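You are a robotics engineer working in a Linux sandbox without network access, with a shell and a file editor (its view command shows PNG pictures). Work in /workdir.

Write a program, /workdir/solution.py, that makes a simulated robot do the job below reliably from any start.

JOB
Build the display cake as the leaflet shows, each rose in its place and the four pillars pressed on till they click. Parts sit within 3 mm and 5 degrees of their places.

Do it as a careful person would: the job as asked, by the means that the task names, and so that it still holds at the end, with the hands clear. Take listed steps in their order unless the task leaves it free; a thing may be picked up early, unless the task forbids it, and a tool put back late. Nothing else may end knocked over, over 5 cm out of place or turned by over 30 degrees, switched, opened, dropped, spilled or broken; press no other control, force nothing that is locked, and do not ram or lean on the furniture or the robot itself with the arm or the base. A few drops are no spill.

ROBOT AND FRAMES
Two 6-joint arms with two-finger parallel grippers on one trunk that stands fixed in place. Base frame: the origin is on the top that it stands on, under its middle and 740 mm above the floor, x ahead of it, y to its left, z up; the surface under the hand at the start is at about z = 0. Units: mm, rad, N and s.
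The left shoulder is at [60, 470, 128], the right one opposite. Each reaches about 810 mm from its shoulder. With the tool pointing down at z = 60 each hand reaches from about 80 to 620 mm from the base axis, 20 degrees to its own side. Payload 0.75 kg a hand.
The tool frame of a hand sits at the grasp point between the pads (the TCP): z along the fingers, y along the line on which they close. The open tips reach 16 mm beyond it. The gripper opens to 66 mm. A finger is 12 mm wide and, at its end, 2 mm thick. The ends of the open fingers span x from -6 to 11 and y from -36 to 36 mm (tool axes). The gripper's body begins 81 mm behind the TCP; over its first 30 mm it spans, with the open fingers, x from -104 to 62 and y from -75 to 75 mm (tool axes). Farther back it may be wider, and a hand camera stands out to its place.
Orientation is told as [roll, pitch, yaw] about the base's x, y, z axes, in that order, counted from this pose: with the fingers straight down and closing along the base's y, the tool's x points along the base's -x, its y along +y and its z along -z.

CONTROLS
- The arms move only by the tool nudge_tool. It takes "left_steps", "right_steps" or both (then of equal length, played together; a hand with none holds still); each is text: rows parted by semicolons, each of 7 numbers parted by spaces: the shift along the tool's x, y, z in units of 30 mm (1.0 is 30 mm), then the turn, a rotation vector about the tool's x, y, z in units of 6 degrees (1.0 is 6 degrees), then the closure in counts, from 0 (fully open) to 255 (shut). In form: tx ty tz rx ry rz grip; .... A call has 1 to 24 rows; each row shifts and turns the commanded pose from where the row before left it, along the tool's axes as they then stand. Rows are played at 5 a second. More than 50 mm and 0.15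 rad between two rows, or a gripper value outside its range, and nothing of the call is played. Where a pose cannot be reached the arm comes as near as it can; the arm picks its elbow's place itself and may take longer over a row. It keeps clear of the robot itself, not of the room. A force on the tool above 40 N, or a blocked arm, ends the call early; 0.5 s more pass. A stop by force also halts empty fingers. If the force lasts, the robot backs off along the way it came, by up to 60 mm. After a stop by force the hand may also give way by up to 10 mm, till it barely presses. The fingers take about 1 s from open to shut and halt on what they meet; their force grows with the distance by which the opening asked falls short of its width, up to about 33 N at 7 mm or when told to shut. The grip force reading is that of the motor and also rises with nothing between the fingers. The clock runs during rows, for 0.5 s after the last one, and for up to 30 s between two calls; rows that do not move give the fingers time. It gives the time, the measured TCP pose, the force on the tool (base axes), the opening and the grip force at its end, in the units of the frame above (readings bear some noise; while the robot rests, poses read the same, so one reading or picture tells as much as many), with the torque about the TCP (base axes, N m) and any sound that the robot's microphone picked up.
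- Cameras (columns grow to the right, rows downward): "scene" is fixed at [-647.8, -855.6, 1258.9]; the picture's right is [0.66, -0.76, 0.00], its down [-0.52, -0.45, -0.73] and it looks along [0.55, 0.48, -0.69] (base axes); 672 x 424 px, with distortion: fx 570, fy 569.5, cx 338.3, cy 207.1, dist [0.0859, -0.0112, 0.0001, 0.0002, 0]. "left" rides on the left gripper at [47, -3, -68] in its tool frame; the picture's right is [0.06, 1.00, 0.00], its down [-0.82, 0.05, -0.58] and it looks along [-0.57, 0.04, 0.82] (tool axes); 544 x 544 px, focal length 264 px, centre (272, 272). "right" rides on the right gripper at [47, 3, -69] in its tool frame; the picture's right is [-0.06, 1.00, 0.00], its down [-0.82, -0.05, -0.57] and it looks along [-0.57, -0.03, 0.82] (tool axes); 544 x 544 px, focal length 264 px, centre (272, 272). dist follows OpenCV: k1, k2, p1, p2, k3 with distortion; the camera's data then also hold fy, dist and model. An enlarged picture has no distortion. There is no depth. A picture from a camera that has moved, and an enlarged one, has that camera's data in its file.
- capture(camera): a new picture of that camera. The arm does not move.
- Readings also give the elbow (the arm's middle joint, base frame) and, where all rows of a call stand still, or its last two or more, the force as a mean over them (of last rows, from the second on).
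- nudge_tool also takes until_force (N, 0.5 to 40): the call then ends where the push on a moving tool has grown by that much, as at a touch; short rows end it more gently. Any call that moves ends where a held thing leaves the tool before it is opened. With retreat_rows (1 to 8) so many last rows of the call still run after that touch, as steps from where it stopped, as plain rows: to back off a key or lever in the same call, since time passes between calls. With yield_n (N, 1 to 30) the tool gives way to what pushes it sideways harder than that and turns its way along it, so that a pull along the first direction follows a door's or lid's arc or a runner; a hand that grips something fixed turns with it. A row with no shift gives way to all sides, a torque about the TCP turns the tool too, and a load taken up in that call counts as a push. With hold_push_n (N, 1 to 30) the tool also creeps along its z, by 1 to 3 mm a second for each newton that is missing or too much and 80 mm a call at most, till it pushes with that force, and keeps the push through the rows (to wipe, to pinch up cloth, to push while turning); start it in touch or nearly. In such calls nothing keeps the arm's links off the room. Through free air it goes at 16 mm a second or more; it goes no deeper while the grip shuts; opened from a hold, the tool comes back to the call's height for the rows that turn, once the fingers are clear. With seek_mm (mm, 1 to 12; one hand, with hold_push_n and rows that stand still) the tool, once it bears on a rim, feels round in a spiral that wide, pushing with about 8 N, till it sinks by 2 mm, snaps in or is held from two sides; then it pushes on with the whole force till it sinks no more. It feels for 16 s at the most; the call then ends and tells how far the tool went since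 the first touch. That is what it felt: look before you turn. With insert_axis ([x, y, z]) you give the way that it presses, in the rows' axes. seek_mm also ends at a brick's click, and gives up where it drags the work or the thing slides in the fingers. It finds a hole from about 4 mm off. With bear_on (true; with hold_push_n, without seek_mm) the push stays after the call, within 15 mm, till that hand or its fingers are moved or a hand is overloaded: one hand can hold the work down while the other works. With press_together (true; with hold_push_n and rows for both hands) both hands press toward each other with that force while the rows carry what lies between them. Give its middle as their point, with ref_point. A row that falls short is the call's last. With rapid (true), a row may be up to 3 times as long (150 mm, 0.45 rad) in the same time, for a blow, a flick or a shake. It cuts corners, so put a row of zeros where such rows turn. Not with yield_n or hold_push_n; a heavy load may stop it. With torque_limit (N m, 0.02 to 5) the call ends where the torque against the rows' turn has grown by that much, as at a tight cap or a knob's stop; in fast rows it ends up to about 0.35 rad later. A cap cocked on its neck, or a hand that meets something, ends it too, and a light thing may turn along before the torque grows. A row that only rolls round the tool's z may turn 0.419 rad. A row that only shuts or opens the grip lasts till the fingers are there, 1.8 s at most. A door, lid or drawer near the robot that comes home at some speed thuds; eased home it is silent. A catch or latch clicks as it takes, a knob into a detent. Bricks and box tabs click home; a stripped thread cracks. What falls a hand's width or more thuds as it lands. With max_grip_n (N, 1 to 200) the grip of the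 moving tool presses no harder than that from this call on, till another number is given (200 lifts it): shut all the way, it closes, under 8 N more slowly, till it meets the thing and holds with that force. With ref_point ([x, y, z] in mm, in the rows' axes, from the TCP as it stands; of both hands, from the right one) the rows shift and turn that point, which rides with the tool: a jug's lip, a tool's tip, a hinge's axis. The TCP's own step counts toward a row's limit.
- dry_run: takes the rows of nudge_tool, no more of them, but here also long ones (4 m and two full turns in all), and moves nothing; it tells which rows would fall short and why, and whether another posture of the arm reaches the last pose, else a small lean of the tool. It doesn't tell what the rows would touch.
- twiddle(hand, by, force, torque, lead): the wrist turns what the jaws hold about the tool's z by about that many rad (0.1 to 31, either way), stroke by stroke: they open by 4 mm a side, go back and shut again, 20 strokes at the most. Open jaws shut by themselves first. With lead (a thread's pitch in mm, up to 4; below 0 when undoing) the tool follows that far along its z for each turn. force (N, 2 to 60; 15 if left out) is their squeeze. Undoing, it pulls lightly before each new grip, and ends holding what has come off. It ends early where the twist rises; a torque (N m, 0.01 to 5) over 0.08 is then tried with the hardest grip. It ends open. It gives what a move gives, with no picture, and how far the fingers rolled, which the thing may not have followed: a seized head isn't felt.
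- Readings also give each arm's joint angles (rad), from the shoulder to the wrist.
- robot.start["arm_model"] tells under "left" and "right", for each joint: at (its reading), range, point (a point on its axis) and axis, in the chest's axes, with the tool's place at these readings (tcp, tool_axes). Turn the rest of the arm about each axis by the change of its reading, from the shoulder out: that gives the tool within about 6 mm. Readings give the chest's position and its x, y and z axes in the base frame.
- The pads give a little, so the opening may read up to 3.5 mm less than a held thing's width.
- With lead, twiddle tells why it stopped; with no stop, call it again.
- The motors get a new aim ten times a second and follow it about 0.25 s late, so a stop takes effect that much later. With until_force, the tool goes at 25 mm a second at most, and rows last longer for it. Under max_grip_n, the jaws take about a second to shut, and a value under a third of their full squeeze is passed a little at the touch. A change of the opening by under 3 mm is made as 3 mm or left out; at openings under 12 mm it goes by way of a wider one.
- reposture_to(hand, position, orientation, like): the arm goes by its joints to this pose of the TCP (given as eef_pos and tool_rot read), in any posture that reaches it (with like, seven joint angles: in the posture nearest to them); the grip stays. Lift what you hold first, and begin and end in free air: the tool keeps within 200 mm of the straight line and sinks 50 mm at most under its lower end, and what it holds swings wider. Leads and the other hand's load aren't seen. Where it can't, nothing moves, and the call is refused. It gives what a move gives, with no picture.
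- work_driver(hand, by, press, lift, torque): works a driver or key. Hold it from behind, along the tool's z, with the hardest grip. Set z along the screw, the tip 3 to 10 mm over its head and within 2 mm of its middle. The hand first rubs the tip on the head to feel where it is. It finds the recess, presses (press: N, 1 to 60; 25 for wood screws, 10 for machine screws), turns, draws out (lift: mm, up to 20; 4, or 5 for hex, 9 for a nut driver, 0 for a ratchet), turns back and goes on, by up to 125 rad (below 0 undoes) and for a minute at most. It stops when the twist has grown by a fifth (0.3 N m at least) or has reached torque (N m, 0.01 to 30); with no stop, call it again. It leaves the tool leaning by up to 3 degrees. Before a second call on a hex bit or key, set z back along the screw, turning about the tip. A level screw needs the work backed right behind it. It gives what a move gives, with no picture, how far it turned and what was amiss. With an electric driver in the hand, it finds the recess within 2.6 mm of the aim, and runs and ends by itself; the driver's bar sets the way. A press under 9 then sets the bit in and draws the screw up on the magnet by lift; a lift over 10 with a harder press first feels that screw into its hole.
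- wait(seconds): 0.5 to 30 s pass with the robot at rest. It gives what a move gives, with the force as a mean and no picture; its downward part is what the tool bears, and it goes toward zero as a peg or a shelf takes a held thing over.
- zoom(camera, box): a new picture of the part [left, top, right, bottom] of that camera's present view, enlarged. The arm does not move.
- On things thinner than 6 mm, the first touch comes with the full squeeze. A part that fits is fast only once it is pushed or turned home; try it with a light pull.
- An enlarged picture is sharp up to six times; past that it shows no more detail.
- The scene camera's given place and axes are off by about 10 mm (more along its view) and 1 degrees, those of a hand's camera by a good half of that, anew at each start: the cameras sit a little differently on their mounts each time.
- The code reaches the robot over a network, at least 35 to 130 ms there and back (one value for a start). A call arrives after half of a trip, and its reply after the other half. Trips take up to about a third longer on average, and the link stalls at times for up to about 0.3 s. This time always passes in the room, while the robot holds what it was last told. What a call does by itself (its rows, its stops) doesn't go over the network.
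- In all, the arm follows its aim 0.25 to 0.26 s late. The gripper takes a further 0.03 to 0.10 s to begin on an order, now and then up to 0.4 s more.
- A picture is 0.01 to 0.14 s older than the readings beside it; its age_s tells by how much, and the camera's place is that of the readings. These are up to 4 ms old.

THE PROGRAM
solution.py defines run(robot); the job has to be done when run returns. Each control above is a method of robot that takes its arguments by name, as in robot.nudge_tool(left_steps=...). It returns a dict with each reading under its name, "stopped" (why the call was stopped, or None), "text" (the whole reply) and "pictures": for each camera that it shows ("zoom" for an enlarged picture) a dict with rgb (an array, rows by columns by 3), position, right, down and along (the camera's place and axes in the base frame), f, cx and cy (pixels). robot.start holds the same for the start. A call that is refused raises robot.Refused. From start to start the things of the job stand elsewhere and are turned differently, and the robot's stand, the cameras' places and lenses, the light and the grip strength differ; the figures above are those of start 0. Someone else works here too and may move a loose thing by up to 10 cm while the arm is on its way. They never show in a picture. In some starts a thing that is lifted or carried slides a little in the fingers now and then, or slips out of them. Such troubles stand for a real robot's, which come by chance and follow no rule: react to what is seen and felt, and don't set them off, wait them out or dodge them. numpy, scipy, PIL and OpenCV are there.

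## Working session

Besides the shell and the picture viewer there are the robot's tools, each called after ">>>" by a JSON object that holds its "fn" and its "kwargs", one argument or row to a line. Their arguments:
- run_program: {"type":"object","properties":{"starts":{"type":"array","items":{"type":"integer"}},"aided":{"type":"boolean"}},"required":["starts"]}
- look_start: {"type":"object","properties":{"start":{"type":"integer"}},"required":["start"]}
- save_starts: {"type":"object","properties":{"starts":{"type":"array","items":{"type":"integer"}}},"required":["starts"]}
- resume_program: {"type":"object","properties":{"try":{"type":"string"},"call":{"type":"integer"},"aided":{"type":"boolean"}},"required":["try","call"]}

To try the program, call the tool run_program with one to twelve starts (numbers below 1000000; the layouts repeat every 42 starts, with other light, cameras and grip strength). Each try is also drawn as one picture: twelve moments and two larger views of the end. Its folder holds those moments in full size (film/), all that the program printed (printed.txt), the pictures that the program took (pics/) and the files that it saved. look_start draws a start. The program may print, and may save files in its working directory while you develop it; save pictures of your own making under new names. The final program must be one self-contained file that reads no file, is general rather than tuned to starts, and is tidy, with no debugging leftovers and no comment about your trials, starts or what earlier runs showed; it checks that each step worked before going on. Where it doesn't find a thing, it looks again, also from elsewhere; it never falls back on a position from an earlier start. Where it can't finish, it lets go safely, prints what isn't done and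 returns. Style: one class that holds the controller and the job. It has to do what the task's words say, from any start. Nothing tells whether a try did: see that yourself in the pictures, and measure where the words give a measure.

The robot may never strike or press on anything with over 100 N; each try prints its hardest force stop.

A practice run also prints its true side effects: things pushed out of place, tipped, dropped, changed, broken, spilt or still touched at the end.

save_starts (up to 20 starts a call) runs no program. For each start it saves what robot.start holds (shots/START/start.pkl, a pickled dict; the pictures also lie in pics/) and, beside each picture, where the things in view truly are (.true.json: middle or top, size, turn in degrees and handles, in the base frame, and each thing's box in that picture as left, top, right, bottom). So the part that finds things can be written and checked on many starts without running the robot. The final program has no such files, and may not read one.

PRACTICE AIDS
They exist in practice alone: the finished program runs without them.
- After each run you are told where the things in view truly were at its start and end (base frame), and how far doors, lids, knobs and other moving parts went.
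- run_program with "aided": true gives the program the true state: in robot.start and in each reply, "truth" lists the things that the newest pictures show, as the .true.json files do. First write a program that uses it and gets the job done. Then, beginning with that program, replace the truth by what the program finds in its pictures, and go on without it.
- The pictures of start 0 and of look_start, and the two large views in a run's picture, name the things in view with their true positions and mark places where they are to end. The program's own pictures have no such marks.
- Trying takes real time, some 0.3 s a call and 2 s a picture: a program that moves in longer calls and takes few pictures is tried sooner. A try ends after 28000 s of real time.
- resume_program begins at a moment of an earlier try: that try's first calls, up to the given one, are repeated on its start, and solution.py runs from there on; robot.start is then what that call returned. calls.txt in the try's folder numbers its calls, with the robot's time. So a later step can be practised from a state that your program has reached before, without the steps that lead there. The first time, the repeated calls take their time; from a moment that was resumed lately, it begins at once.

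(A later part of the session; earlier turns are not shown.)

```bash
cd /workdir && cat src/e_motion.py
```

```text
# ---------------------------------------------------------------- controller


class CakeBuilder:
    """Drives the two arms and builds the cake."""

    def __init__(self, robot):
        self.robot = robot
        self.random = np.random.default_rng(0)
        self.errors = {hand: np.zeros(17) for hand in HANDS}
        self.joints, self.opening, self.force, self.clicks, self.knocks = {}, {}, {}, 0, 0
        self.note(robot.start)
        self.command = dict(self.joints)
        self.trim = {hand: np.zeros(6) for hand in HANDS}
        self.closure = dict.fromkeys(HANDS, 0)
        self.held = dict.fromkeys(HANDS)
        self.mount = {hand: inverse(arm_links(hand, self.joints[hand])[2])
                      @ camera_pose(robot.start["pictures"][hand]) for hand in HANDS}
        self.balance = {hand: np.ones(3, np.float32) for hand in HANDS}
        self.table = WORK_AREA
        self.things = [thing("fixtures", np.eye(4), FIXTURES), thing("unknown", np.eye(4), UNKNOWN_TABLE),
                       thing("unknown", shift(x=395) @ turn(Y, LEAFLET_LEAN), UNKNOWN_LEAFLET)]
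        self.cake, self.misfit, self.built, self.last_point = None, 0.0, [], np.array([140.0, 0.0, 0.0])
        self.claim, self.barred = dict.fromkeys(HANDS), {hand: [] for hand in HANDS}
        self.lens = {hand: robot.start["pictures"][hand] for hand in HANDS}

    # --- the arms as read and as they truly stand

    def note(self, reply):
        for hand in HANDS:
            tool = shift(*reply[hand + "_eef_pos"])
            tool[:3, :3] = Rotation.from_euler("xyz", reply[hand + "_tool_rot"]).as_matrix()
            self.joints[hand] = arm_joints(hand, tool @ DOWN)
            self.opening[hand] = reply[hand + "_opening"]
            self.force[hand] = np.array(reply[hand + "_contact_force"], float)
        self.reply, self.is_moving = reply, True
        self.clicks += any(sound in reply["text"] for sound in ("snap", "click"))
        self.knocks += "passed its limit" in reply["text"]

    def base_error(self, hand):
        shoulder = shift(*SHOULDER[hand])
        return shoulder @ twist(np.r_[self.errors[hand][6:11], 0]) @ inverse(shoulder)

    def links(self, hand, joints=None):
        """True poses of upper arm, forearm and tool at these joint readings."""
        joints = self.joints[hand] if joints is None else joints
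        base = self.base_error(hand)
        return [base @ link for link in arm_links(hand, joints + self.errors[hand][:6])]

    def tool(self, hand, joints=None):
        return self.links(hand, joints)[2]

    def eye(self, hand):
        """The camera's true pose in the tool frame."""
        return self.mount[hand] @ twist(self.errors[hand][11:])

    def joints_for(self, hand, tool):
        """Joint readings at which the tool truly has these pose(s)."""
        joints = arm_joints(hand, inverse(self.base_error(hand)) @ tool) - self.errors[hand][:6]
        joints[..., (3, 5)] = (joints[..., (3, 5)] + np.pi) % (2 * np.pi) - np.pi
        return joints

    # --- collisions

    def balls(self, hand, joints, opening=None):
        """Centres (..., n, 3) and radii of balls that fill an arm: load, fingers, hand, links.

        With an opening given, the hand is taken to be empty.
        """
        upper, fore, tool = self.links(hand, joints)
        fingers = finger_balls(opening or self.opening[hand])
        groups = [(tool, fingers), (tool, HAND_BALLS), (fore, FORE_BALLS), (upper, UPPER_BALLS)]
        if self.held[hand] and not opening:
            groups.insert(0, (tool @ self.held[hand].pose, shape_balls(self.held[hand].shape)))
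        return (np.concatenate([carry(pose, b[:, :3]) for pose, b in groups], -2),
                np.concatenate([b[:, 3] + 4 * (b[:, 3] > 12) for _, b in groups]))

    def thing_gaps(self, centres, radii, skip=()):
        """For each piece of each thing, how far each set of balls (n, balls, 3) is from it."""
        gaps = []
        for item in self.things:
            if among(item, skip):
                continue
            local = carry(inverse(item.pose), centres)
            low = np.min([p.middle - p.half for p in item.shape], 0) - FAR
            high = np.max([p.middle + p.half for p in item.shape], 0) + FAR
            rows, columns = np.nonzero(np.all((local > low - radii[:, None]) & (local < high + radii[:, None]), -1))
            for solid in item.shape if len(rows) else ():
                gap = np.full(len(centres), FAR)
                np.minimum.at(gap, rows, depth_outside(solid, local[rows, columns]) - radii[columns])
                gaps.append(gap)
        return gaps

    def other_balls(self, hand):
        """Balls that fill the other arm, also in the postures that it is about to take."""
        other = OTHER[hand]
        joints = np.vstack([self.joints[other]] + (self.claim[other] or []))
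        centres, radii = self.balls(other, joints)
        return centres.reshape(-1, 3), np.tile(radii, len(joints))

    def gaps(self, hand, joints, opening=None, skip=()):
        """Distances (obstacles, n) from the arm at joints (n, 6) to the table and all else.

        With an opening given, a grip is being planned: the load and the other arm are left out.
        """
        centres, radii = self.balls(hand, joints, opening)
        walls = np.minimum(self.table[1, :2] - centres[..., :2], centres[..., Y:Z] - self.table[0, Y]).min(-1)
        gaps = [(centres[..., Z] - radii).min(1), (walls - radii).min(1) - 5]
        gaps += self.thing_gaps(centres, radii, skip)
        links = len(FORE_BALLS) + len(UPPER_BALLS)
        own = length(centres[:, :-links - 3, None] - centres[:, None, -links:])
        gaps.append((own - radii[:-links - 3, None] - radii[-links:]).min((1, 2)) + 8)
        if not opening:
            others, sizes = self.other_balls(hand)
            room = cdist(centres.reshape(-1, 3), others) - sizes
            gaps.append((room.min(1).reshape(len(joints), -1) - radii).min(1) - 5)
        return np.array(gaps)

    def strain(self, hand, tools, least=1.0, **options):
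        """How awkward each tool pose is; infinite where it is out of reach or collides."""
        joints = self.joints_for(hand, tools).reshape(-1, 6)
        room = np.minimum(joints - JOINT_LOW, JOINT_HIGH - joints)
        cost, inside = np.full(len(joints), np.inf), room.min(1) > 0.015
        if inside.any():
            gaps = self.gaps(hand, joints[inside], **options)
            awkward = (np.sum(np.maximum(1 - gaps / 16, 0) ** 2, 0) * 2
                       + np.sum(np.maximum(1 - room[inside] / JOINT_MARGIN, 0) ** 2, 1)
                       + 0.1 * joints[inside, 3] ** 2 + 0.03 * joints[inside, 5] ** 2)
            cost[inside] = np.where(gaps.min(0) >= least, awkward, np.inf)
        return cost.reshape(tools.shape[:-2])

    # --- motion

    def rows(self, hand, path):
        poses = arm_links(hand, np.vstack([self.command[hand], path]))[2]
        steps = untwist(inverse(poses[:-1]) @ poses[1:]) / np.repeat([30, 6 * DEG], 3)
        return {hand + "_steps": "; ".join(" ".join(f"{v:.5f}" for v in step) + f" {self.closure[hand]}"
                                           for step in steps)}

    def joint_line(self, hand, first, last, step):
        """Joint angles from first to last, with the tool moving about step (mm) between them."""
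        probes = self.tool(hand, np.linspace(first, last, 9))
        moves = untwist(inverse(probes[:-1]) @ probes[1:])
        way = 8 * max(length(moves[:, :3]).max(), 260 * length(moves[:, 3:]).max())
        count = int(max(way, 220 * abs(last - first).max()) / step) + 1
        return np.linspace(first, last, count + 1)[1:]

    def play(self, hand, path, **options):
        """Plays commanded joint angles; tells whether the arm got through them."""
        for start in range(0, len(path), 24):
            rows = path[start:start + 24]
            try:
                self.note(self.robot.nudge_tool(**self.rows(hand, rows), **options))
            except self.robot.Refused:
                return False
            self.command[hand] = rows[-1]
            if self.reply["stopped"] or "out of reach" in self.reply["text"]:
                self.command[hand], self.trim[hand] = self.joints[hand], np.zeros(6)
                return False
        return True

    def permits(self, hand, tools):
        """Whether the robot's own guard lets the tool come to the last of these poses by way of the others."""
        goals = np.clip(self.joints_for(hand, tools), JOINT_LOW, JOINT_HIGH)
        path = np.vstack([np.linspace(self.command[hand], goals[0], 9)[1:], goals[1:]])
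        return f" {len(path)} (row" not in self.robot.dry_run(**self.rows(hand, path))["text"]

    def drive(self, hand, joints, step=30):
        """Moves the joints in a straight line to these readings."""
        return self.play(hand, self.joint_line(hand, self.command[hand], joints + self.trim[hand], step))

    def steer(self, hand, tool, step=12):
        """One short, straight move to a tool pose, allowing for the joints' friction."""
        now, goal = self.tool(hand), self.joints_for(hand, tool)
        count = int(apart(now, tool, 200) / step) + 1
        lead = self.trim[hand] + JOINT_FRICTION * np.tanh((goal - self.joints[hand]) / 0.002)
        done = self.play(hand, self.joints_for(hand, between(now, tool, count)) + lead)
        if done:
            self.trim[hand] = self.trim[hand] + 0.7 * np.clip(goal - self.joints[hand], -0.02, 0.02)
        return done

    def settle(self, hand, tool, within):
        """Steers to a tool pose until the fingers, or the foot of what they hold, are within that many mm.

        Height counts less than the way across. Tells whether nothing stopped the arm.
        """
        def is_there():
            now, goal = self.tool(hand) @ tip, tool @ tip
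            return length(np.r_[(now - goal)[:3, 3] * (1, 1, 0.35), 25 * untwist(inverse(now) @ goal)[3:]]) < within

        tip = self.held[hand].pose if self.held[hand] else np.eye(4)
        for _ in range(10):
            if is_there() and self.is_moving and within <= 1:
                self.rest(0.7)
            if is_there():
                break
            if not self.steer(hand, tool):
                return False
        return True

    def route(self, hand, goal):
        """Joint angles of the corners of a free way to the goal, or None."""
        start = self.joints[hand]
        ends = np.array([start, goal])
        tools = self.tool(hand, ends)
        at_ends = self.gaps(hand, ends) - 1
        if at_ends[:, 1].min() < -1.5 or np.any((goal < JOINT_LOW - 0.05) | (goal > JOINT_HIGH + 0.03)):
            return None
        raised = self.joints_for(hand, shift(z=[[30], [70], [130], [200]]) @ tools).reshape(-1, 6)
        for count in (0, 40, 200, 200, 200, 200):
            scattered = start + (goal - start) * self.random.random((count, 1))
            scattered += self.random.normal((0, -0.3, 0, 0, 0, 0), (0.4, 0.35, 0.4, 0.4, 0.4, 0.4), (count, 6))
            nodes = np.clip(np.vstack([raised, scattered]), JOINT_LOW + 0.02, JOINT_HIGH - 0.02)
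            nodes = np.vstack([ends, nodes[self.gaps(hand, nodes).min(0) > 12]])
            costs = cdist(nodes * JOINT_WEIGHT, nodes * JOINT_WEIGHT) + 0.15
            free = set()
            for _ in range(60):
                before, chain = dijkstra(costs, indices=0, return_predecessors=True)[1], [1]
                while chain[0] > 0:
                    chain.insert(0, before[chain[0]])
                if chain[0] < 0:
                    break
                for a, b in set(zip(chain, chain[1:])) - free:
                    line = self.joint_line(hand, nodes[a], nodes[b], 12)
                    away = cdist(self.tool(hand, line)[:, :3, 3], tools[:, :3, 3])
                    gaps = self.gaps(hand, line)
                    if (np.any(gaps.min(0) < np.minimum((at_ends.min(0) + 0.2 * away).min(1), 22))
                            or np.any(gaps[0] < np.minimum((at_ends[0] + 0.5 * away).min(1), 90))):
                        costs[a, b] = costs[b, a] = 0
                        break
                    free.add((a, b))
                else:
                    return nodes[chain[1:]]
        return None

    def travel(self, hand, tool):
        """Takes the tool to a pose by a free way; tells whether it got there."""
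        corners = self.route(hand, self.joints_for(hand, tool))
        if corners is None:
            return False
        return all(self.drive(hand, joints, 20 if self.held[hand] else 32) for joints in corners)

    def grip(self, hand, opening, force=200):
        self.closure[hand] = int(np.clip(255 * (1 - opening / FULL_OPENING), 0, 255))
        self.play(hand, np.array([self.command[hand]] * 2), max_grip_n=force)

    def rest(self, seconds):
        self.note(self.robot.wait(seconds=seconds))
        self.is_moving = False

    def park(self, hand):
        """Draws a hand back over its own side of the table, well above everything."""
        swing, reach, height = grid([20, 0, 35], [260, 220, 300], [330, 380])
        swing = SIDE[hand] * swing * DEG
        tools = shift(*SHOULDER[hand][:2], height) @ turn(Z, swing) @ shift(x=reach) @ DOWN
        if length(tools[:, :3, 3] - self.tool(hand)[:3, 3]).min() < 25:
            return True
        order = np.argsort(self.strain(hand, tools, 15))
        if not any(self.travel(hand, tool) for tool in tools[order[:3]]):
            return False
        if self.closure[hand] and not self.held[hand]:
            self.grip(hand, FULL_OPENING)
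        return True

    # --- pictures

    def look(self, hand, point=None, width=None):
        """A view from a hand's camera: all of it, or enlarged to width (mm) round a point."""
        if self.is_moving:
            self.rest(0.7)
        lens, pose = self.lens[hand], self.tool(hand) @ self.eye(hand)
        size = len(lens["rgb"])
        pixel, half = (0, 0), size // 2
        if point is not None:
            camera = Record(pose=pose, f=lens["f"], centre=np.array([lens["cx"], lens["cy"]]))
            pixel, depth = project(camera, point)
            half = int(np.clip(width / 2 * camera.f / depth, 46, half))
        u, v = (int(p) for p in np.clip(pixel, half, size - half))
        picture = self.robot.zoom(camera=hand, box=[u - half, v - half, u + half, v + half])["pictures"]["zoom"]
        return Record(hand=hand, joints=dict(self.joints), openings=dict(self.opening), pose=pose, f=picture["f"],
                      centre=np.array([picture["cx"], picture["cy"]]), rgb=picture["rgb"] * self.balance[hand])

    def mask(self, view, point=None, skip=()):
        """The view with a mark on what the arms and the known things hide of a point, or else on all that they cover."""
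        hidden = np.zeros(view.rgb.shape[:2], np.uint8)
        eye, bodies = view.pose[:3, 3], []
        for hand in HANDS:
            centres, radii = self.balls(hand, view.joints[hand])
            pixels, depths = project(view, centres)
            seen = (depths > 1.2 * radii + 4) & (radii > 12) & (abs(pixels).max(1) < 2e4)
            if point is not None:
                seen &= length(centres - eye) - radii < length(point - eye) + 5
            sizes = radii * view.f * length(centres - eye) / depths ** 2
            for pixel, size in zip(pixels[seen], sizes[seen]):
                cv2.circle(hidden, tuple(int(p) for p in pixel), int(size), 1, -1)
            tool, held = self.tool(hand, view.joints[hand]), self.held[hand]
            bodies.append((finger_shape(view.openings[hand] - 1), tool))
            if held and not among(held, skip):
                bodies.append((held.shape, tool @ held.pose))
        for item in self.things:
            if among(item, skip):
                continue
            shape = item.shape
            if point is not None:
                way = carry(inverse(item.pose), [point, point + unit(eye - point)])
                shape = [p for p in shape if np.diff(depth_outside(p, way))[0] < 0]
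            bodies += [(shape, item.pose)] if shape else []
        for shape, pose in bodies:
            hidden[draw(view, shape, pose)[0] >= 0] = 1
        return Record(**{**vars(view), "hidden": cv2.dilate(hidden, np.ones((5, 5), np.uint8)) > 0})

    def aims(self, hand, point, distance, elevation, azimuth, roll, pitch):
        """Tool poses from which the camera sees a point (angles in degrees)."""
        return (shift(*point) @ turn(Z, azimuth * DEG) @ turn(Y, (elevation - 90) * DEG) @ shift(z=distance) @ DOWN
                @ turn(Z, (90 + roll) * DEG) @ turn(X, pitch * DEG) @ inverse(self.eye(hand)))

    # --- calibration

    def find_cake(self, hand, sightings):
        """Looks at the middle of the table, and ever farther from it, until a view shows the cake."""
        for spread in range(0, 120, 10):
            point = np.r_[self.random.normal(self.cake.pose[:2, 3] if self.cake else (310, 0), spread), 60]
            tools = self.aims(hand, point, *grid([330, 380], [55, 70], SIDE[hand] * np.r_[30:80:15], [0], [16]))
            costs = self.strain(hand, tools, 25)
            if (np.isfinite(costs.min()) and self.travel(hand, tools[costs.argmin()])
                    and self.sight_cake(self.look(hand), sightings)):
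                return True
        return False

    def calibrate(self, hand, sightings):
        """Looks at the cake from many postures and learns the arm's errors from that."""
        low, high = (190, 30, -180, -70, -8), (380, 88, 180, 70, 14)
        drawn = self.random.uniform(low, high, (1500, 5)).T
        tools = self.aims(hand, self.cake.pose[:3, 3] + (0, 0, 70), *drawn)
        tools = tools[self.strain(hand, tools, 25) < 1.2]
        postures, chosen = self.joints_for(hand, tools), [self.joints[hand]]
        for _ in range(CALIBRATION_VIEWS):
            chosen.append(postures[cdist(postures * POSTURE_WEIGHT, np.array(chosen) * POSTURE_WEIGHT).min(1).argmax()])
        tools = list(self.tool(hand, np.array(chosen[1:])))
        while tools:
            away = length((self.joints_for(hand, np.array(tools)) - self.joints[hand]) * JOINT_WEIGHT)
            if self.travel(hand, tools.pop(away.argmin())):
                known = sum(s.hand == hand for s in sightings) > 2
                self.sight_cake(self.look(hand, self.cake.pose[:3, 3] + (0, 0, 60), 280 if known else 350), sightings)
        return sum(s.hand == hand for s in sightings) >= 5

    def sight_cake(self, view, sightings):
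        """Measures the cake in a view, if it is seen, and brings arms and cake into line with all such views."""
        view = self.mask(view, skip=self.things)
        pose = measure_cake(view, self.cake and self.cake.pose)
        if pose is None:
            return False
        if not any(s.hand == view.hand for s in sightings):
            self.balance[view.hand] = self.balance[view.hand] * white_balance(view, pose)
        if not self.cake:
            self.cake = thing("bottom tier", standing(pose))
        sightings.append(Record(hand=view.hand, joints=view.joints[view.hand], cake=inverse(view.pose) @ pose))
        start, top = self.cake.pose, shift(z=PLATE_TOP)

        def residuals(x):
            self.errors = dict(zip(HANDS, x[:34].reshape(2, 17) * ERROR_SPREAD))
            self.cake.pose = start @ shift(x[34], x[35]) @ turn(Z, x[36] / 100)
            gaps = [x[:34]]
            for hand in {s.hand for s in sightings}:
                joints, cakes = map(np.array, zip(*[(s.joints, s.cake) for s in sightings if s.hand == hand]))
                off = untwist(inverse(self.cake.pose @ top) @ self.tool(hand, joints) @ self.eye(hand) @ cakes @ top)
                off = (off / (0.25, 0.25, 0.3, 0.002, 0.002, 0.0015)).ravel()
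                gaps.append(off / (1 + off ** 2 / 9) ** 0.25)
            return np.concatenate(gaps)

        guess = np.r_[np.ravel([self.errors[hand] / ERROR_SPREAD for hand in HANDS]), 0, 0, 0]
        self.misfit = np.sum(residuals(least_squares(residuals, guess, max_nfev=12).x) ** 2)
        return True
```

```bash
cd /workdir && cat src/f_survey.py src/h_job.py
```

```text
    # --- getting to know the table

    def prepare(self):
        """Calibrates both arms on the cake; begins anew if the views disagree, as when it is moved meanwhile."""
        for hand in HANDS:
            self.grip(hand, FULL_OPENING)
        for limit in (300, 600, np.inf):
            self.cake, self.errors, sightings = None, {hand: np.zeros(17) for hand in HANDS}, []
            if (all(self.park(OTHER[hand]) and self.find_cake(hand, sightings) and self.calibrate(hand, sightings)
                    for hand in HANDS) and self.park("right") and self.find_cake("left", sightings)
                    and self.misfit < limit):
                self.things.append(self.cake)
                self.built.append(self.cake)
                return True
        return False

    def known(self, *kinds):
        return [item for item in self.things if item.kind in kinds]

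    def forget(self, items):
        self.things = [item for item in self.things if not among(item, items)]

    def on_table(self, points):
        low = np.maximum(self.table[0] + 15, (-20, -np.inf))
        return np.all((points[..., :2] > low) & (points[..., :2] < self.table[1] - 15), -1)

    def take_viewpoint(self, hand, point, distance, elevation, azimuth=(-180, 180), pitch=(0, 10), across=None,
                       clear=20, skip=()):
        """Moves a hand to where its camera has a free sight, clear mm wide, of a point.

        The ranges are in mm and degrees; across is an azimuth to look square to, as far as can be.
        """
        low, high = np.transpose([distance, elevation, azimuth, (-40, 40), pitch])
        drawn = self.random.uniform(low, high, (900, 5)).T
        tools = self.aims(hand, point, *drawn)
        costs = self.strain(hand, tools, 10) + 0.3 * length((self.joints_for(hand, tools) - self.joints[hand])
                                                            * JOINT_WEIGHT)
        if across is not None:
            costs += 1.5 * np.cos((drawn[2] - across) * DEG) ** 2
        good = np.argsort(costs)[:min(np.isfinite(costs).sum(), 150)]
        if not len(good):
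            return False
        costs = costs[good] + 3 * self.blocked(hand, tools[good], point, clear, skip)
        return any(self.travel(hand, tool) for tool in tools[good[np.argsort(costs)[:3]]])

    def blocked(self, hand, tools, point, clear, skip):
        """How far (0 to 1 and more) things and the other arm reach into the sight of a point."""
        eyes = (tools @ self.eye(hand))[:, :3, 3]
        share = np.linspace(0.08, 0.9, 20)
        line, radii = point + share[:, None] * (eyes - point)[:, None], clear * (1 - share)
        others, sizes = self.other_balls(hand)
        arm = (cdist(line.reshape(-1, 3), others[sizes > 0]) - sizes[sizes > 0]).min(1).reshape(len(eyes), -1)
        gaps = self.thing_gaps(line, radii, [*skip, *self.known("unknown")]) + [(arm - radii).min(1)]
        return np.sum(np.maximum(-np.array(gaps), 0), 0) / clear

    def overview(self, hand, x, y):
        """A wide view of the table round a point, or None."""
        if self.take_viewpoint(hand, np.array([x, y, 20.0]), (310, 380), (60, 88), pitch=(8, 18), clear=80):
            return self.look(hand)
        return None

    def loose(self, *kinds):
        return [item for item in self.known(*kinds or LOOSE) if not among(item, self.built)]

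    def missing(self, kind):
        return LOOSE[kind].count - len(self.known(kind)) - sum(bool(h) and h.kind == kind for h in self.held.values())

    def adopt(self, fits):
        """Adds the best of these finds to the known things, as long as such things are missing."""
        for fit in sorted(fits, key=lambda fit: -fit.score):
            middle = middle_of(fit.shape, fit.pose)
            if self.missing(fit.kind) and all(length(middle - middle_of(item.shape, item.pose)) > 18
                                              for item in self.loose() + self.known(fit.kind)):
                self.things.append(fit)

    def collect(self, views):
        """Adds to the known things all the missing ones that these views show on the table."""
        for kind in filter(self.missing, LOOSE):
            masked = [self.mask(view, skip=self.known("unknown")) for view in views]
            self.adopt([fit for i, view in enumerate(masked)
                        for fit in spot(view, masked[:i] + masked[i + 1:], kind, 0, self.on_table)])

    def showing(self, views, item):
        """Those of the views that have a free sight of a thing, with a mark on what is in front of it."""
        middle = middle_of(item.shape, item.pose)
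        masked = [self.mask(view, middle, [item]) for view in views
                  if abs(project(view, middle)[0] / len(view.rgb) - 0.5).max() < 0.5]
        return [view for view in masked if shows(view, item.shape, item.pose)]

    def spot_near(self, views, kind, points):
        """Finds of a thing that lies on or leans against others, near one of some points of their surfaces."""
        bare = [self.mask(view, skip=self.known(*TOPS)) for view in views]
        guesses = [guess for point in points for view in bare
                   for guess in guesses_near(view, kind, point + (0, 0, 15), point[Z])[:3]]
        fits = []
        for _, pose in sorted(guesses, key=lambda guess: -guess[0])[:40]:
            masked = self.showing(views, thing(kind, pose))
            if len(masked) > 1:
                fits.append(judge(masked, kind, pose, LEANING))
        core = [(0, 0, 0.7 * corners(SHAPES[kind])[:, Z].max())]
        return [fit for fit in fits if fit.score > 0.55
                and np.min(self.thing_gaps(carry(fit.pose[None], core), np.zeros(1)), initial=FAR) > 0]

    def review(self, views):
        """Brings the loose things up to date with views: someone may have moved them."""
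        for item in self.loose():
            masked = self.showing(views, item)
            if masked:
                fit = judge(masked, item.kind, item.pose, ON_SURFACE)
                item.pose = fit.pose
                if fit.score < 0.5:
                    self.forget([item])
        self.collect(views)

    def survey(self):
        """Finds the table's edges, the leaflet and the loose things."""
        views = []
        for hand in HANDS:
            for x, y in ((140, 140), (190, 340), (400, 400), (450, 190)):
                views.append(self.overview(hand, x, -SIDE[hand] * y))
            self.park(hand)
        views = [self.mask(view, skip=self.known("unknown")) for view in views if view]
        self.table = table_limits(views)
        leaflet = spot_leaflet(views, self.cake.pose[X, 3], self.table[1, X] - 60)
        if leaflet is None:
            return False
        self.things.append(thing("leaflet", leaflet))
        self.collect(views)
        self.forget(self.known("unknown"))
        return True

    def read_leaflet(self):
        """The order of the small roses, or None."""
        leaflet = self.known("leaflet")[0]
        panel = carry(leaflet.pose, [(0, -105, 55)])[0]
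        hand = "left" if panel[Y] > 0 else "right"
        facing = heading(leaflet.pose) / DEG
        for _ in range(5):
            if self.take_viewpoint(hand, panel, (220, 330), (25, 55), (facing - 35, facing + 35), clear=50,
                                   skip=[leaflet]):
                order = read_rose_order(self.look(hand, panel, 200), leaflet.pose)
                if order:
                    return order
        return None


    # --- the job

    def add(self, kind, place):
        """Puts a part of a kind in its place (in the cake's frame); tells whether it sits there."""
        item, self.barred, self.knocks = None, {hand: [] for hand in HANDS}, 0
        for _ in range(14):
            if self.knocks > 2:
                break
            seat = self.cake.pose @ place
            item = item or self.locate(kind, seat)
            move = item and self.plan(item, seat)
            is_held = move and self.pick(item, move)
            if item and not move:
                self.push_clear(item)
            if move and not is_held:
                self.barred[move.hand].append((item.pose @ move.grip, 2))
            item = hands = None
            if not is_held:
                continue
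            if move.is_final:
                hands = self.fit_part(move.hand, place)
            else:
                self.put_down(move.hand, move.target)
            if not hands:
                if self.held[move.hand] and self.holds(move.hand):
                    self.barred[move.hand].append((move.target @ move.grip, 1))
                self.give_up(move.hand)
                continue
            item = self.let_go(move.hand)
            item.pose, quality = self.measure_over_cake(hands, item, item.pose)
            if kind == "pillar":  # Its click has told that it is home.
                item.pose, quality = self.cake.pose @ place, 1.0
            if quality > 0.45 and self.sits(item.pose, place, kind):
                self.built.append(item)
                return True
            if quality <= 0.45:
                self.forget([item])
                item, self.last_point = None, seat[:3, 3]
        return False

    def over(self, height):
        """A place over the part that was fitted last, at a height of the cake."""
        return shift(*(inverse(self.cake.pose) @ self.built[-1].pose)[:2, 3], height)

    def steps(self, order):
        """The leaflet's steps: which part goes where, in the cake's frame."""
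        yield "red rose", shift(z=PLATE_TOP - STEM)
        for kind, socket in zip(order, SOCKETS):
            yield kind, shift(*socket, TIER_TOP + 0.75 - STEM)
        for peg in sorted(PEGS, key=lambda peg: -length(carry(self.cake.pose, [(*peg, 0)])[0] - SHOULDER["right"])):
            yield "pillar", shift(*peg, PLATE_TOP)
        yield "upper plate", shift(z=PLATE_TOP + PILLAR_HEIGHT - PIN)
        yield "top tier", self.over(PLATE_TOP + PILLAR_HEIGHT + UPPER_PLATE)
        yield "topper", self.over(PLATE_TOP + PILLAR_HEIGHT + UPPER_PLATE + TOP_TIER - PLUG)

    def build(self):
        """Does the job, step by step; returns what isn't done."""
        if not self.prepare():
            return "all of it, since the bottom tier wasn't found"
        if not any(self.survey() for _ in range(3)):
            return "all of it, since the leaflet wasn't found"
        order = self.read_leaflet()
        if not order:
            return "all of it, since the leaflet couldn't be read"
        for kind, place in self.steps(order):
            if not self.add(kind, place):
                return f"fitting the {kind}, and the steps after it"
        return None

    def run(self):
        """Builds the cake, then frees the hands and draws them back."""
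        try:
            undone = self.build()
        except self.robot.Refused as refusal:
            undone = f"the rest of the job, since the robot refused a call ({refusal})"
        for hand in HANDS:
            self.give_up(hand)
            self.park(hand)
        print(f"Not done: {undone}." if undone else "The cake is built.")
```

```bash
cd /workdir && sed -n 1,250p src/g_handling.py
```

```text
    # --- finding a part

    def near_hand(self, point):
        return "left" if point[Y] > -40 else "right"

    def inspect(self, item):
        """Looks closely at a loose thing from two sides and finds it afresh; None if it isn't there."""
        point, level = middle_of(item.shape, item.pose), carry(item.pose, corners(item.shape))[:, Z].min()
        hand, views = self.near_hand(point), []
        self.park(OTHER[hand])
        for elevation in ((68, 86), (38, 54)):
            across = azimuth_of(point - views[0].pose[:3, 3]) if views else None
            if self.take_viewpoint(hand, point, (200, 250), elevation, across=across, clear=30, skip=[item]):
                views.append(self.look(hand, point, 200 + span_of(item.shape) / 2))
        self.forget([item])
        if level < 30:
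            self.review(views)
        weak = [other for other in self.loose(item.kind) if other.score < 0.7 and self.showing(views, other)]
        self.forget(weak)
        if self.missing(item.kind):
            points = [np.r_[point[:2], level + rise] for rise in (0, 12, 24)]
            self.adopt(weak + self.spot_near(views, item.kind, points))
        ways = [(length(middle_of(other.shape, other.pose) - point), other) for other in self.loose(item.kind)]
        found = min(ways + [(30, None)], key=lambda way: way[0])[1]
        if found:
            found.is_sure = True
        return found

    def search_table(self, point):
        """Looks over the table, first round a point, until no thing is missing."""
        places = [(x, y) for x in (140, 300, 480) for y in (-440, -220, 0, 220, 420)]
        for x, y in [point[:2]] + sorted(places, key=lambda place: length(place - point[:2])):
            if not any(self.missing(kind) for kind in LOOSE):
                break
            hand = self.near_hand((x, y))
            self.park(OTHER[hand])
            view = self.overview(hand, x, y)
            if view:
                self.review([view])

    def take_stock(self):
        """Searches the table for missing things and has a closer look at doubtful ones."""
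        for _ in range(12):
            self.search_table(self.last_point)
            doubtful = [item for item in self.loose() if not item.is_sure]
            if not doubtful:
                break
            self.inspect(doubtful[0])

    def search_on(self, kind, bases, points):
        """Looks for a missing part on top of some things that stand together, and at some points over them."""
        spots, views = np.stack(grid(*[np.arange(-3, 4) * span_of(SHAPES[kind]) * 0.9] * 2, [0]), 1), []
        for item in filter(lambda item: item.kind in TOPS, bases):
            height, radius = TOPS[item.kind]
            points = points + list(carry(item.pose, spots[length(spots) < radius] + (0, 0, height)))
        middle = np.r_[bases[0].pose[:2, 3], np.max(points, 0)[Z]]
        for hand in HANDS if bases is self.built else [self.near_hand(middle)] * 2:
            self.park(OTHER[hand])
            for elevation in ((60, 80), (30, 45)):
                if self.take_viewpoint(hand, middle, (260, 320), elevation, clear=80, skip=bases):
                    views.append(self.look(hand, middle, 340))
        self.adopt(self.spot_near(views, kind, points))

    def locate(self, kind, seat):
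        """The loose part of a kind that is easiest to bring to a seat, freshly measured, or None."""
        if self.missing(kind) and length((self.last_point - self.cake.pose[:3, 3])[:2]) < 170:
            self.search_on(kind, self.built, [seat[:3, 3]])
        self.take_stock()
        for bases, points in [(self.built, [seat[:3, 3]])] + [([item], []) for item in self.loose(*TOPS)]:
            if self.missing(kind):
                self.search_on(kind, bases, points)
        items = self.loose(kind)
        if len(items) > 1:
            moves = [self.direct_move(item, item.pose, seat) for item in items]
            items = [items[np.argmin([(move.cost if move else 50) - (item.pose[Z, 3] > 50) * 100
                                      for item, move in zip(items, moves)])]]
        if not items:
            return None
        self.last_point = items[0].pose[:3, 3]
        item = self.inspect(items[0])
        if item:
            self.take_stock()
        return item if among(item, self.things) else None

    # --- choosing a grip

    def grip_costs(self, hand, tools, opening, lift, skip=(), least=1.5):
        """How awkward it is to grip a part with the tool at these poses, and to lift it from there."""
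        options = dict(opening=opening, skip=skip, least=least)
        costs = self.strain(hand, tools, **options)
        free = np.isfinite(costs)
        if free.any():
            costs[free] += 0.5 * self.strain(hand, shift(z=lift) @ tools[free], **options)
            for tool, penalty in self.barred[hand]:
                costs[free] += 1 / (1 / penalty + (apart(tool, tools[free], 50) / 20) ** 4)
        return costs

    def takes(self, item, source, is_final):
        """The best ways to pick a part up from a pose, for each hand and family of grips."""
        found = []
        for hand, family in itertools.product(HANDS, HANDLING[item.kind].grips):
            if is_final and not family.is_final:
                continue
            costs = family.costs[:, None] + self.grip_costs(hand, source @ family.tools, family.opening, LIFT, [item])
            ways = [way for way in np.argsort(costs.min(1))[:16] if np.isfinite(costs[way].min())]
            if ways:
                found.append(Record(hand=hand, family=family, tools=family.tools[ways], costs=costs[ways].min(1),
                                    grips=family.tools[ways, costs[ways].argmin(1)], is_final=is_final))
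        return found

    def best_move(self, item, takes, target):
        """Of these ways to pick a part up, the best one to bring it to a pose; or None."""
        moves, lift = [], HANDLING[item.kind].depth + HOVER
        for take in takes:
            costs = self.grip_costs(take.hand, target @ take.tools, take.family.opening, lift, [item])
            costs += take.costs[:, None]
            way, spin = np.unravel_index(costs.argmin(), costs.shape)
            moves.append(Record(hand=take.hand, family=take.family, grip=take.grips[way], is_final=take.is_final,
                                target=target @ take.tools[way, spin] @ inverse(take.grips[way]), cost=costs.min()))
        return min((move for move in moves if move.cost < 50), key=lambda move: move.cost, default=None)

    def direct_move(self, item, source, seat):
        return self.best_move(item, self.takes(item, source, True), seat)

    def free_poses(self, item, tilt, count):
        """Some random poses in which a part rests at a tilt on the table, clear of all other things."""
        rests, balls = resting(item.kind, tilt), shape_balls(item.shape)
        poses = shift(*self.random.uniform((120, -420), (480, 420), (count, 2)).T) @ self.random.choice(rests, count)
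        return poses[np.min(self.thing_gaps(carry(poses, balls[:, :3]), balls[:, 3], [item]), 0) >= FAR]

    def detour(self, item, seat):
        """A move to a free place on the table from which the part can be brought to its seat.

        Where there is none, any move will do that brings the part nearer to the middle; else None.
        """
        takes, moves = self.takes(item, item.pose, False), []
        if not takes:
            return None
        for tilt in HANDLING[item.kind].rests:
            for pose in sorted(self.free_poses(item, tilt, 500), key=lambda pose: pose[Y, 3] * item.pose[Y, 3] < 0):
                second = self.direct_move(item, pose, seat)
                first = second and self.best_move(item, takes, pose)
                if first:
                    first.cost += second.cost
                    moves.append(first)
                if len(moves) == 5:
                    return min(moves, key=lambda move: move.cost)
        if moves:
            return min(moves, key=lambda move: move.cost)
        poses = np.vstack([self.free_poses(item, tilt, 200) for tilt in LOOSE[item.kind].tilts])
        moves = (self.best_move(item, takes, pose) for pose in sorted(poses, key=lambda pose: abs(pose[Y, 3])))
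        return next(filter(None, moves), None)

    def plan(self, item, seat):
        """The next move for a part: straight to its seat, or first to a better pose on the table."""
        for _ in range(12):
            move = self.direct_move(item, item.pose, seat) or self.detour(item, seat)
            if not move:
                break
            self.park(OTHER[move.hand])
            self.grip(move.hand, move.family.opening)
            tool = item.pose @ move.grip
            if self.permits(move.hand, shift(z=[150, LIFT, -1.5]) @ tool):
                return move
            self.barred[move.hand].append((tool, 1000))
        return None

    # --- picking up and putting down

    def push_clear(self, item):
        """Pushes a part that can't be gripped away from its neighbours, with the shut fingertips."""
        points, middle = carry(item.pose, shape_balls(item.shape)[:, :3]), middle_of(item.shape, item.pose)
        pushes = []
        for way, hand in itertools.product(turn(Z, np.array(COARSE) * DEG)[:, :3, X], HANDS):
            swept = points + np.linspace(0, LIFT, 6)[:, None, None] * way
            gaps = np.array(self.thing_gaps(swept, np.zeros(len(points)), [item]) + [np.full(6, FAR)])
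            if np.any(gaps < np.minimum(gaps[:, :1], 0) - 1) or not self.on_table(swept[-1]).all():
                continue
            tip = middle + (np.min((points - middle) @ way) - 8) * way
            toward, lean, roll = self.random.uniform(0, (360, 55, 360), (200, 3)).T * DEG
            tools = (shift(*tip[:2], points[:, Z].min() + 9) @ turn(Z, toward) @ turn(Y, lean) @ turn(Z, roll)
                     @ DOWN @ shift(z=-16))
            costs = (self.grip_costs(hand, tools, 1, LIFT) + np.sum(FAR - gaps[:, -1]) / 10
                     + self.grip_costs(hand, shift(*way * LIFT) @ tools, 1, LIFT, [item]))
            pushes.append(Record(cost=costs.min(), hand=hand, tool=tools[costs.argmin()], way=way * LIFT))
        push = min(pushes, key=lambda push: push.cost, default=None)
        if not push or push.cost > 50:
            return
        hand, above = push.hand, shift(z=LIFT) @ push.tool
        self.barred[hand].append((push.tool, 5))
        self.park(OTHER[hand])
        self.grip(hand, 0, 15)
        if self.travel(hand, above):
            if self.settle(hand, above, 3) and self.settle(hand, push.tool, 1.5):
                self.steer(hand, shift(*push.way) @ push.tool, 6)
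            self.steer(hand, shift(z=LIFT) @ self.tool(hand))
        self.grip(hand, FULL_OPENING)

    def holds(self, hand):
        """Whether the fingers are still about as far apart as the held part is wide."""
        return -5 < self.opening[hand] - self.held[hand].family.width < 7

    def pick(self, item, move):
        """Picks a part up and tells whether it is in the hand."""
        hand, middle = move.hand, middle_of(item.shape, item.pose)
        above = shift(z=LIFT) @ item.pose @ move.grip
        if not (self.travel(hand, above) and self.settle(hand, above, 3)):
            return False
        view = self.mask(self.look(hand, middle, 2 * span_of(item.shape)), middle, [item])
        fit = judge([view], item.kind, item.pose, (3, 3, 0.5, 0.01, 0.01, 0.05))
        if fit.score < 0.5:
            return False
        item.pose = fit.pose
        tool = item.pose @ move.grip
        stages = ((22, 2.5), (8, 1.5), (0, 0.8))
        if not all(self.settle(hand, shift(z=height) @ tool, within) for height, within in stages):
            self.steer(hand, above)
            return False
        self.grip(hand, 0, HANDLING[item.kind].squeeze)
        self.held[hand] = Record(kind=item.kind, shape=item.shape, family=move.family,
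                                 pose=inverse(self.tool(hand)) @ item.pose)
        self.forget([item])
        if not self.holds(hand):
            self.let_go(hand)
            return False
        self.steer(hand, above)
        return True

    def measure_in_hand(self, hand):
        """Finds how the part sits in the fingers, from the hand's own camera; tells whether it is there."""
        held = self.held[hand]
        if not self.holds(hand):
            return False
        view = self.look(hand, middle_of(held.shape, self.tool(hand) @ held.pose), 2 * span_of(held.shape))
        view, tool, fits = self.mask(view, skip=[held, *self.things]), self.tool(hand), []
        for angle in (0, 15, -15, 30, -30):
            fits.append(fit_pose([view], held.shape, tool @ turn(Y, angle * DEG) @ held.pose,
                                 (2, 2, 2, 0.1, 0.1, 0.1), (5, 3, 2, 1, 0.7)))
            if fits[-1][1] > 0.7:
                break
        pose, quality = max(fits, key=lambda fit: fit[1])
        if quality > 0.4:
            held.pose = inverse(tool) @ pose
        return quality > 0.4

    def let_go(self, hand):
        """Opens the fingers and lifts them clear; returns the part where it then should be."""
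        held, tool = self.held[hand], self.tool(hand)
        self.held[hand] = None
```

```bash
cd /workdir && sed -n 251,461p src/g_handling.py
```

```text
        self.grip(hand, held.family.opening)
        self.steer(hand, shift(z=LIFT) @ tool)
        item = thing(held.kind, tool @ held.pose)
        self.things.append(item)
        return item

    def lower(self, hand, goal, heights):
        """Lowers the held part through these heights over a pose until it bears; returns the height reached."""
        held, trim = self.held[hand], self.trim[hand]
        for height in heights:
            is_free = self.steer(hand, shift(z=height) @ goal @ inverse(held.pose))
            reached = (self.tool(hand) @ held.pose - goal)[Z, 3]
            bears = reached - height > (1.5 if self.force[hand][Z] > 7 else 6)
            if bears or not (is_free and self.holds(hand)):
                break
        if is_free:
            self.trim[hand] = trim
        return reached

    def put_down(self, hand, pose):
        """Lays the held part on the table at a pose, if it can be brought there."""
        held = self.held[hand]
        if not (self.measure_in_hand(hand) and self.travel(hand, shift(z=LIFT) @ pose @ inverse(held.pose))):
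            return
        self.measure_in_hand(hand)
        if all(self.settle(hand, shift(z=height) @ pose @ inverse(held.pose), 1.5) for height in (20, 7)):
            self.lower(hand, pose, (3, 1, 0))
            self.last_point = self.let_go(hand).pose[:3, 3]

    def give_up(self, hand):
        """Frees a hand: a part that it still holds is laid on a free place of the table."""
        for _ in range(6):
            if not (self.held[hand] and self.holds(hand)):
                break
            self.park(OTHER[hand])
            pose = self.free_place(hand)
            if pose is not None:
                self.put_down(hand, pose)
        if self.held[hand]:
            self.last_point = self.tool(hand)[:3, 3]
            self.forget([self.let_go(hand)])

    def free_place(self, hand):
        """A pose on the table, clear of all things, in which the held part can be put down; or None."""
        held, handling = self.held[hand], HANDLING[self.held[hand].kind]
        for tilt in handling.rests + LOOSE[held.kind].tilts:
            poses = self.free_poses(held, tilt, 200)[:, None] @ turn(Z, np.arange(0, 360, handling.period) * DEG)
            poses = poses.reshape(-1, 4, 4)
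            costs = self.grip_costs(hand, poses @ inverse(held.pose), held.family.opening, LIFT, least=0.5)
            if np.isfinite(costs).any():
                return poses[costs.argmin()]
        return None

    # --- fitting a part

    def move_cake(self, pose):
        moved = standing(pose) @ inverse(self.cake.pose)
        for item in self.built:
            item.pose = moved @ item.pose

    def follow_cake(self):
        """Draws the hands back and finds the cake again, since someone has moved it."""
        views = []
        for hand in HANDS:
            self.park(hand)
        for hand in HANDS:
            views.append(self.overview(hand, *self.cake.pose[:2, 3]))
            self.park(hand)
        views = [self.mask(view, skip=self.things) for view in views if view]
        if views:
            pose, quality = trace_cake(views, merged(self.built, self.cake.pose), self.cake.pose)
            if quality > 0.5:
                self.move_cake(pose)

    def register(self, views):
        """Finds the cake, with all that is on it, in views and corrects their poses by it.

        Where the views show that it is gone, it is looked for, and False is returned.
        """
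        shape = merged(self.built, self.cake.pose)
        masked = [self.mask(view, self.cake.pose[:3, 3] + (0, 0, PLATE_TOP), self.built) for view in views]
        if sum(len(outline_points(view, shape, self.cake.pose)[0]) for view in masked) < 30:
            return True
        pose, quality = fit_pose(masked, shape, self.cake.pose, (2, 2, 0.01, 1e-4, 1e-4, 0.003), (4, 3, 2, 1))
        if quality < 0.4:
            self.follow_cake()
            return False
        self.move_cake(pose)
        for view, clear in zip(views, masked):
            seen, _ = fit_pose([clear], shape, self.cake.pose, (0.6, 0.6, 0.6, 0.003, 0.003, 0.003), (1.5, 1, 0.6))
            view.pose = self.cake.pose @ inverse(seen) @ view.pose
        return True

    def measure_over_cake(self, hands, item, pose):
        """A part's pose over the cake as the hands' cameras see it, and the fit's quality."""
        middle = middle_of(item.shape, pose)
        aim = (middle + np.r_[pose[:2, 3], PLATE_TOP]) / 2
        views = [self.look(hand, aim, 150 + middle[Z] - PLATE_TOP) for hand in hands]
        if not self.register(views):
            return pose, 0.0
        masked = [self.mask(view, middle, [item]) for view in views]
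        spread = (2, 2, 2, 0.06, 0.06, 0.06)
        if item.kind == "upper plate" and pose[Z, 3] > PLATE_TOP + PILLAR_HEIGHT + 1:
            pose = turned_to_pins(masked, fit_pose(masked, item.shape[:2], pose, spread, (4, 2, 1))[0])
        return fit_pose(masked, item.shape, pose, spread, (4, 2, 1, 0.6))

    def measure_held(self, hand, hands):
        """Measures the held part over the cake; returns how far off it was thought to be (infinite: not seen)."""
        self.rest(1.0)
        held, tool = self.held[hand], self.tool(hand)
        pose, quality = self.measure_over_cake(hands, held, tool @ held.pose)
        if quality < 0.45:
            return np.inf
        held.pose, before = inverse(tool) @ pose, held.pose
        return apart(before, held.pose, 30)

    def handiest_turn(self, hand, place):
        """Of the turns in which the held part fits a place, the one that suits the arm best; or None.

        Once the part is over the cake, it is turned only for a clear gain.
        """
        held, handling = self.held[hand], HANDLING[self.held[hand].kind]
        places = place @ turn(Z, np.arange(0, 360, handling.period) * DEG)
        tools = self.cake.pose @ places @ inverse(held.pose)
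        costs = self.grip_costs(hand, tools, held.family.opening, handling.depth + HOVER / 2, least=-0.5)
        costs[0] -= length((tools[0] - self.tool(hand))[:2, 3]) < 40
        return places[costs.argmin()] if np.isfinite(costs.min()) else None

    def watch(self, hand, place):
        """Brings the other hand's camera to where it sees the held part from the side, and measures the part.

        Returns the hands whose cameras see it, or None.
        """
        held, handling = self.held[hand], HANDLING[self.held[hand].kind]
        self.measure_in_hand(hand)
        if not (self.holds(hand) and self.register([self.look(hand, carry(self.cake.pose, [place[:3, 3]])[0], 250)])):
            return None
        seat = self.cake.pose @ place
        tool = seat @ inverse(held.pose)
        self.claim[hand] = list(self.joints_for(hand, shift(z=[-10, 15, LIFT + 10]) @ tool))
        is_there = self.take_viewpoint(OTHER[hand], seat[:3, 3] + (0, 0, handling.depth + 8), (150, 240),
                                       handling.watch, across=azimuth_of((tool @ self.eye(hand))[:3, Z]), clear=25,
                                       skip=self.known(*TOPS))
        self.claim[hand] = None
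        if is_there:
            self.measure_held(hand, HANDS)
            return HANDS
        return None if held.kind == "upper plate" else [hand]

    def fit_part(self, hand, place):
        """Fits the held part to a place (in the cake's frame); returns the hands that see it there, or None.

        When it has missed its seat repeatedly, the aim is varied a little.
        """
        held, hands = self.held[hand], None
        depth = HANDLING[held.kind].depth

        def hover(height):
            return shift(*aside, depth + height) @ self.cake.pose @ place @ inverse(held.pose)

        if not self.measure_in_hand(hand):
            return None
        for attempt in range(9):
            aside = self.random.uniform(-1.5, 1.5, 2) * (attempt > 3)
            place = self.handiest_turn(hand, place) if self.holds(hand) else None
            if place is None:
                break
            if not hands or apart(self.tool(hand), hover(14), 120) > 40:
                self.park(OTHER[hand])
                is_over = any(self.holds(hand) and self.travel(hand, hover(height)) for height in (HOVER, HOVER / 2))
                hands = self.watch(hand, place) if is_over else None
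            elif (self.settle(hand, hover(12), 2) and self.measure_held(hand, hands) < 6
                  and self.settle(hand, hover(5), 1) and self.measure_held(hand, hands) < 2.5
                  and self.settle(hand, hover(3), 0.6) and self.insert(hand, hands, place, aside)):
                return hands
            else:
                self.settle(hand, shift(z=max(hover(14)[Z, 3] - self.tool(hand)[Z, 3], 0)) @ self.tool(hand), 3)
        return None

    def insert(self, hand, hands, place, aside):
        """Lowers the held part into its seat, presses a pillar home, and tells whether the part sits."""
        held, clicks = self.held[hand], self.clicks
        depth = HANDLING[held.kind].depth
        reached = self.lower(hand, shift(*aside) @ self.cake.pose @ place, np.r_[depth - 1.5:1:-3, 0, 0])
        is_in = reached < depth - 4 and self.holds(hand)
        if held.kind == "pillar":
            return self.clicks > clicks or (is_in and self.press(hand))
        return (is_in and np.isfinite(self.measure_held(hand, hands))
                and self.sits(self.tool(hand) @ held.pose, place, held.kind, 1.5))

    def press(self, hand):
        """Presses the held part straight down, harder and harder, until it clicks; then eases off."""
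        start, clicks = self.joints[hand] + self.trim[hand], self.clicks
        foot = self.tool(hand) @ self.held[hand].pose
        nearby = self.tool(hand, self.joints[hand] + np.eye(6) * 1e-3) @ self.held[hand].pose
        levers = (foot - nearby)[:, Z, 3] * 1e3
        for force in range(3, 28, 3):
            goal = start + force * levers / JOINT_STIFFNESS + JOINT_FRICTION * np.tanh(levers / 30)
            is_free = self.play(hand, np.linspace(self.command[hand], goal, 3)[1:])
            has_slid = (foot - self.tool(hand) @ self.held[hand].pose)[Z, 3] > 6
            if self.clicks > clicks or has_slid or not is_free:
                break
        self.drive(hand, self.joints[hand], 10)
        return self.clicks > clicks

    def sits(self, pose, place, kind, slack=1.0):
        """Whether a part at this pose is in its place."""
        off = inverse(self.cake.pose @ place) @ pose
        period = HANDLING[kind].period
        turned = abs((heading(off) / DEG + period / 2) % period - period / 2) if period > 15 else 0
        return length(off[:3, 3]) < 2.2 * slack and max(tilt_of(off), turned) < 3.5 * slack
```

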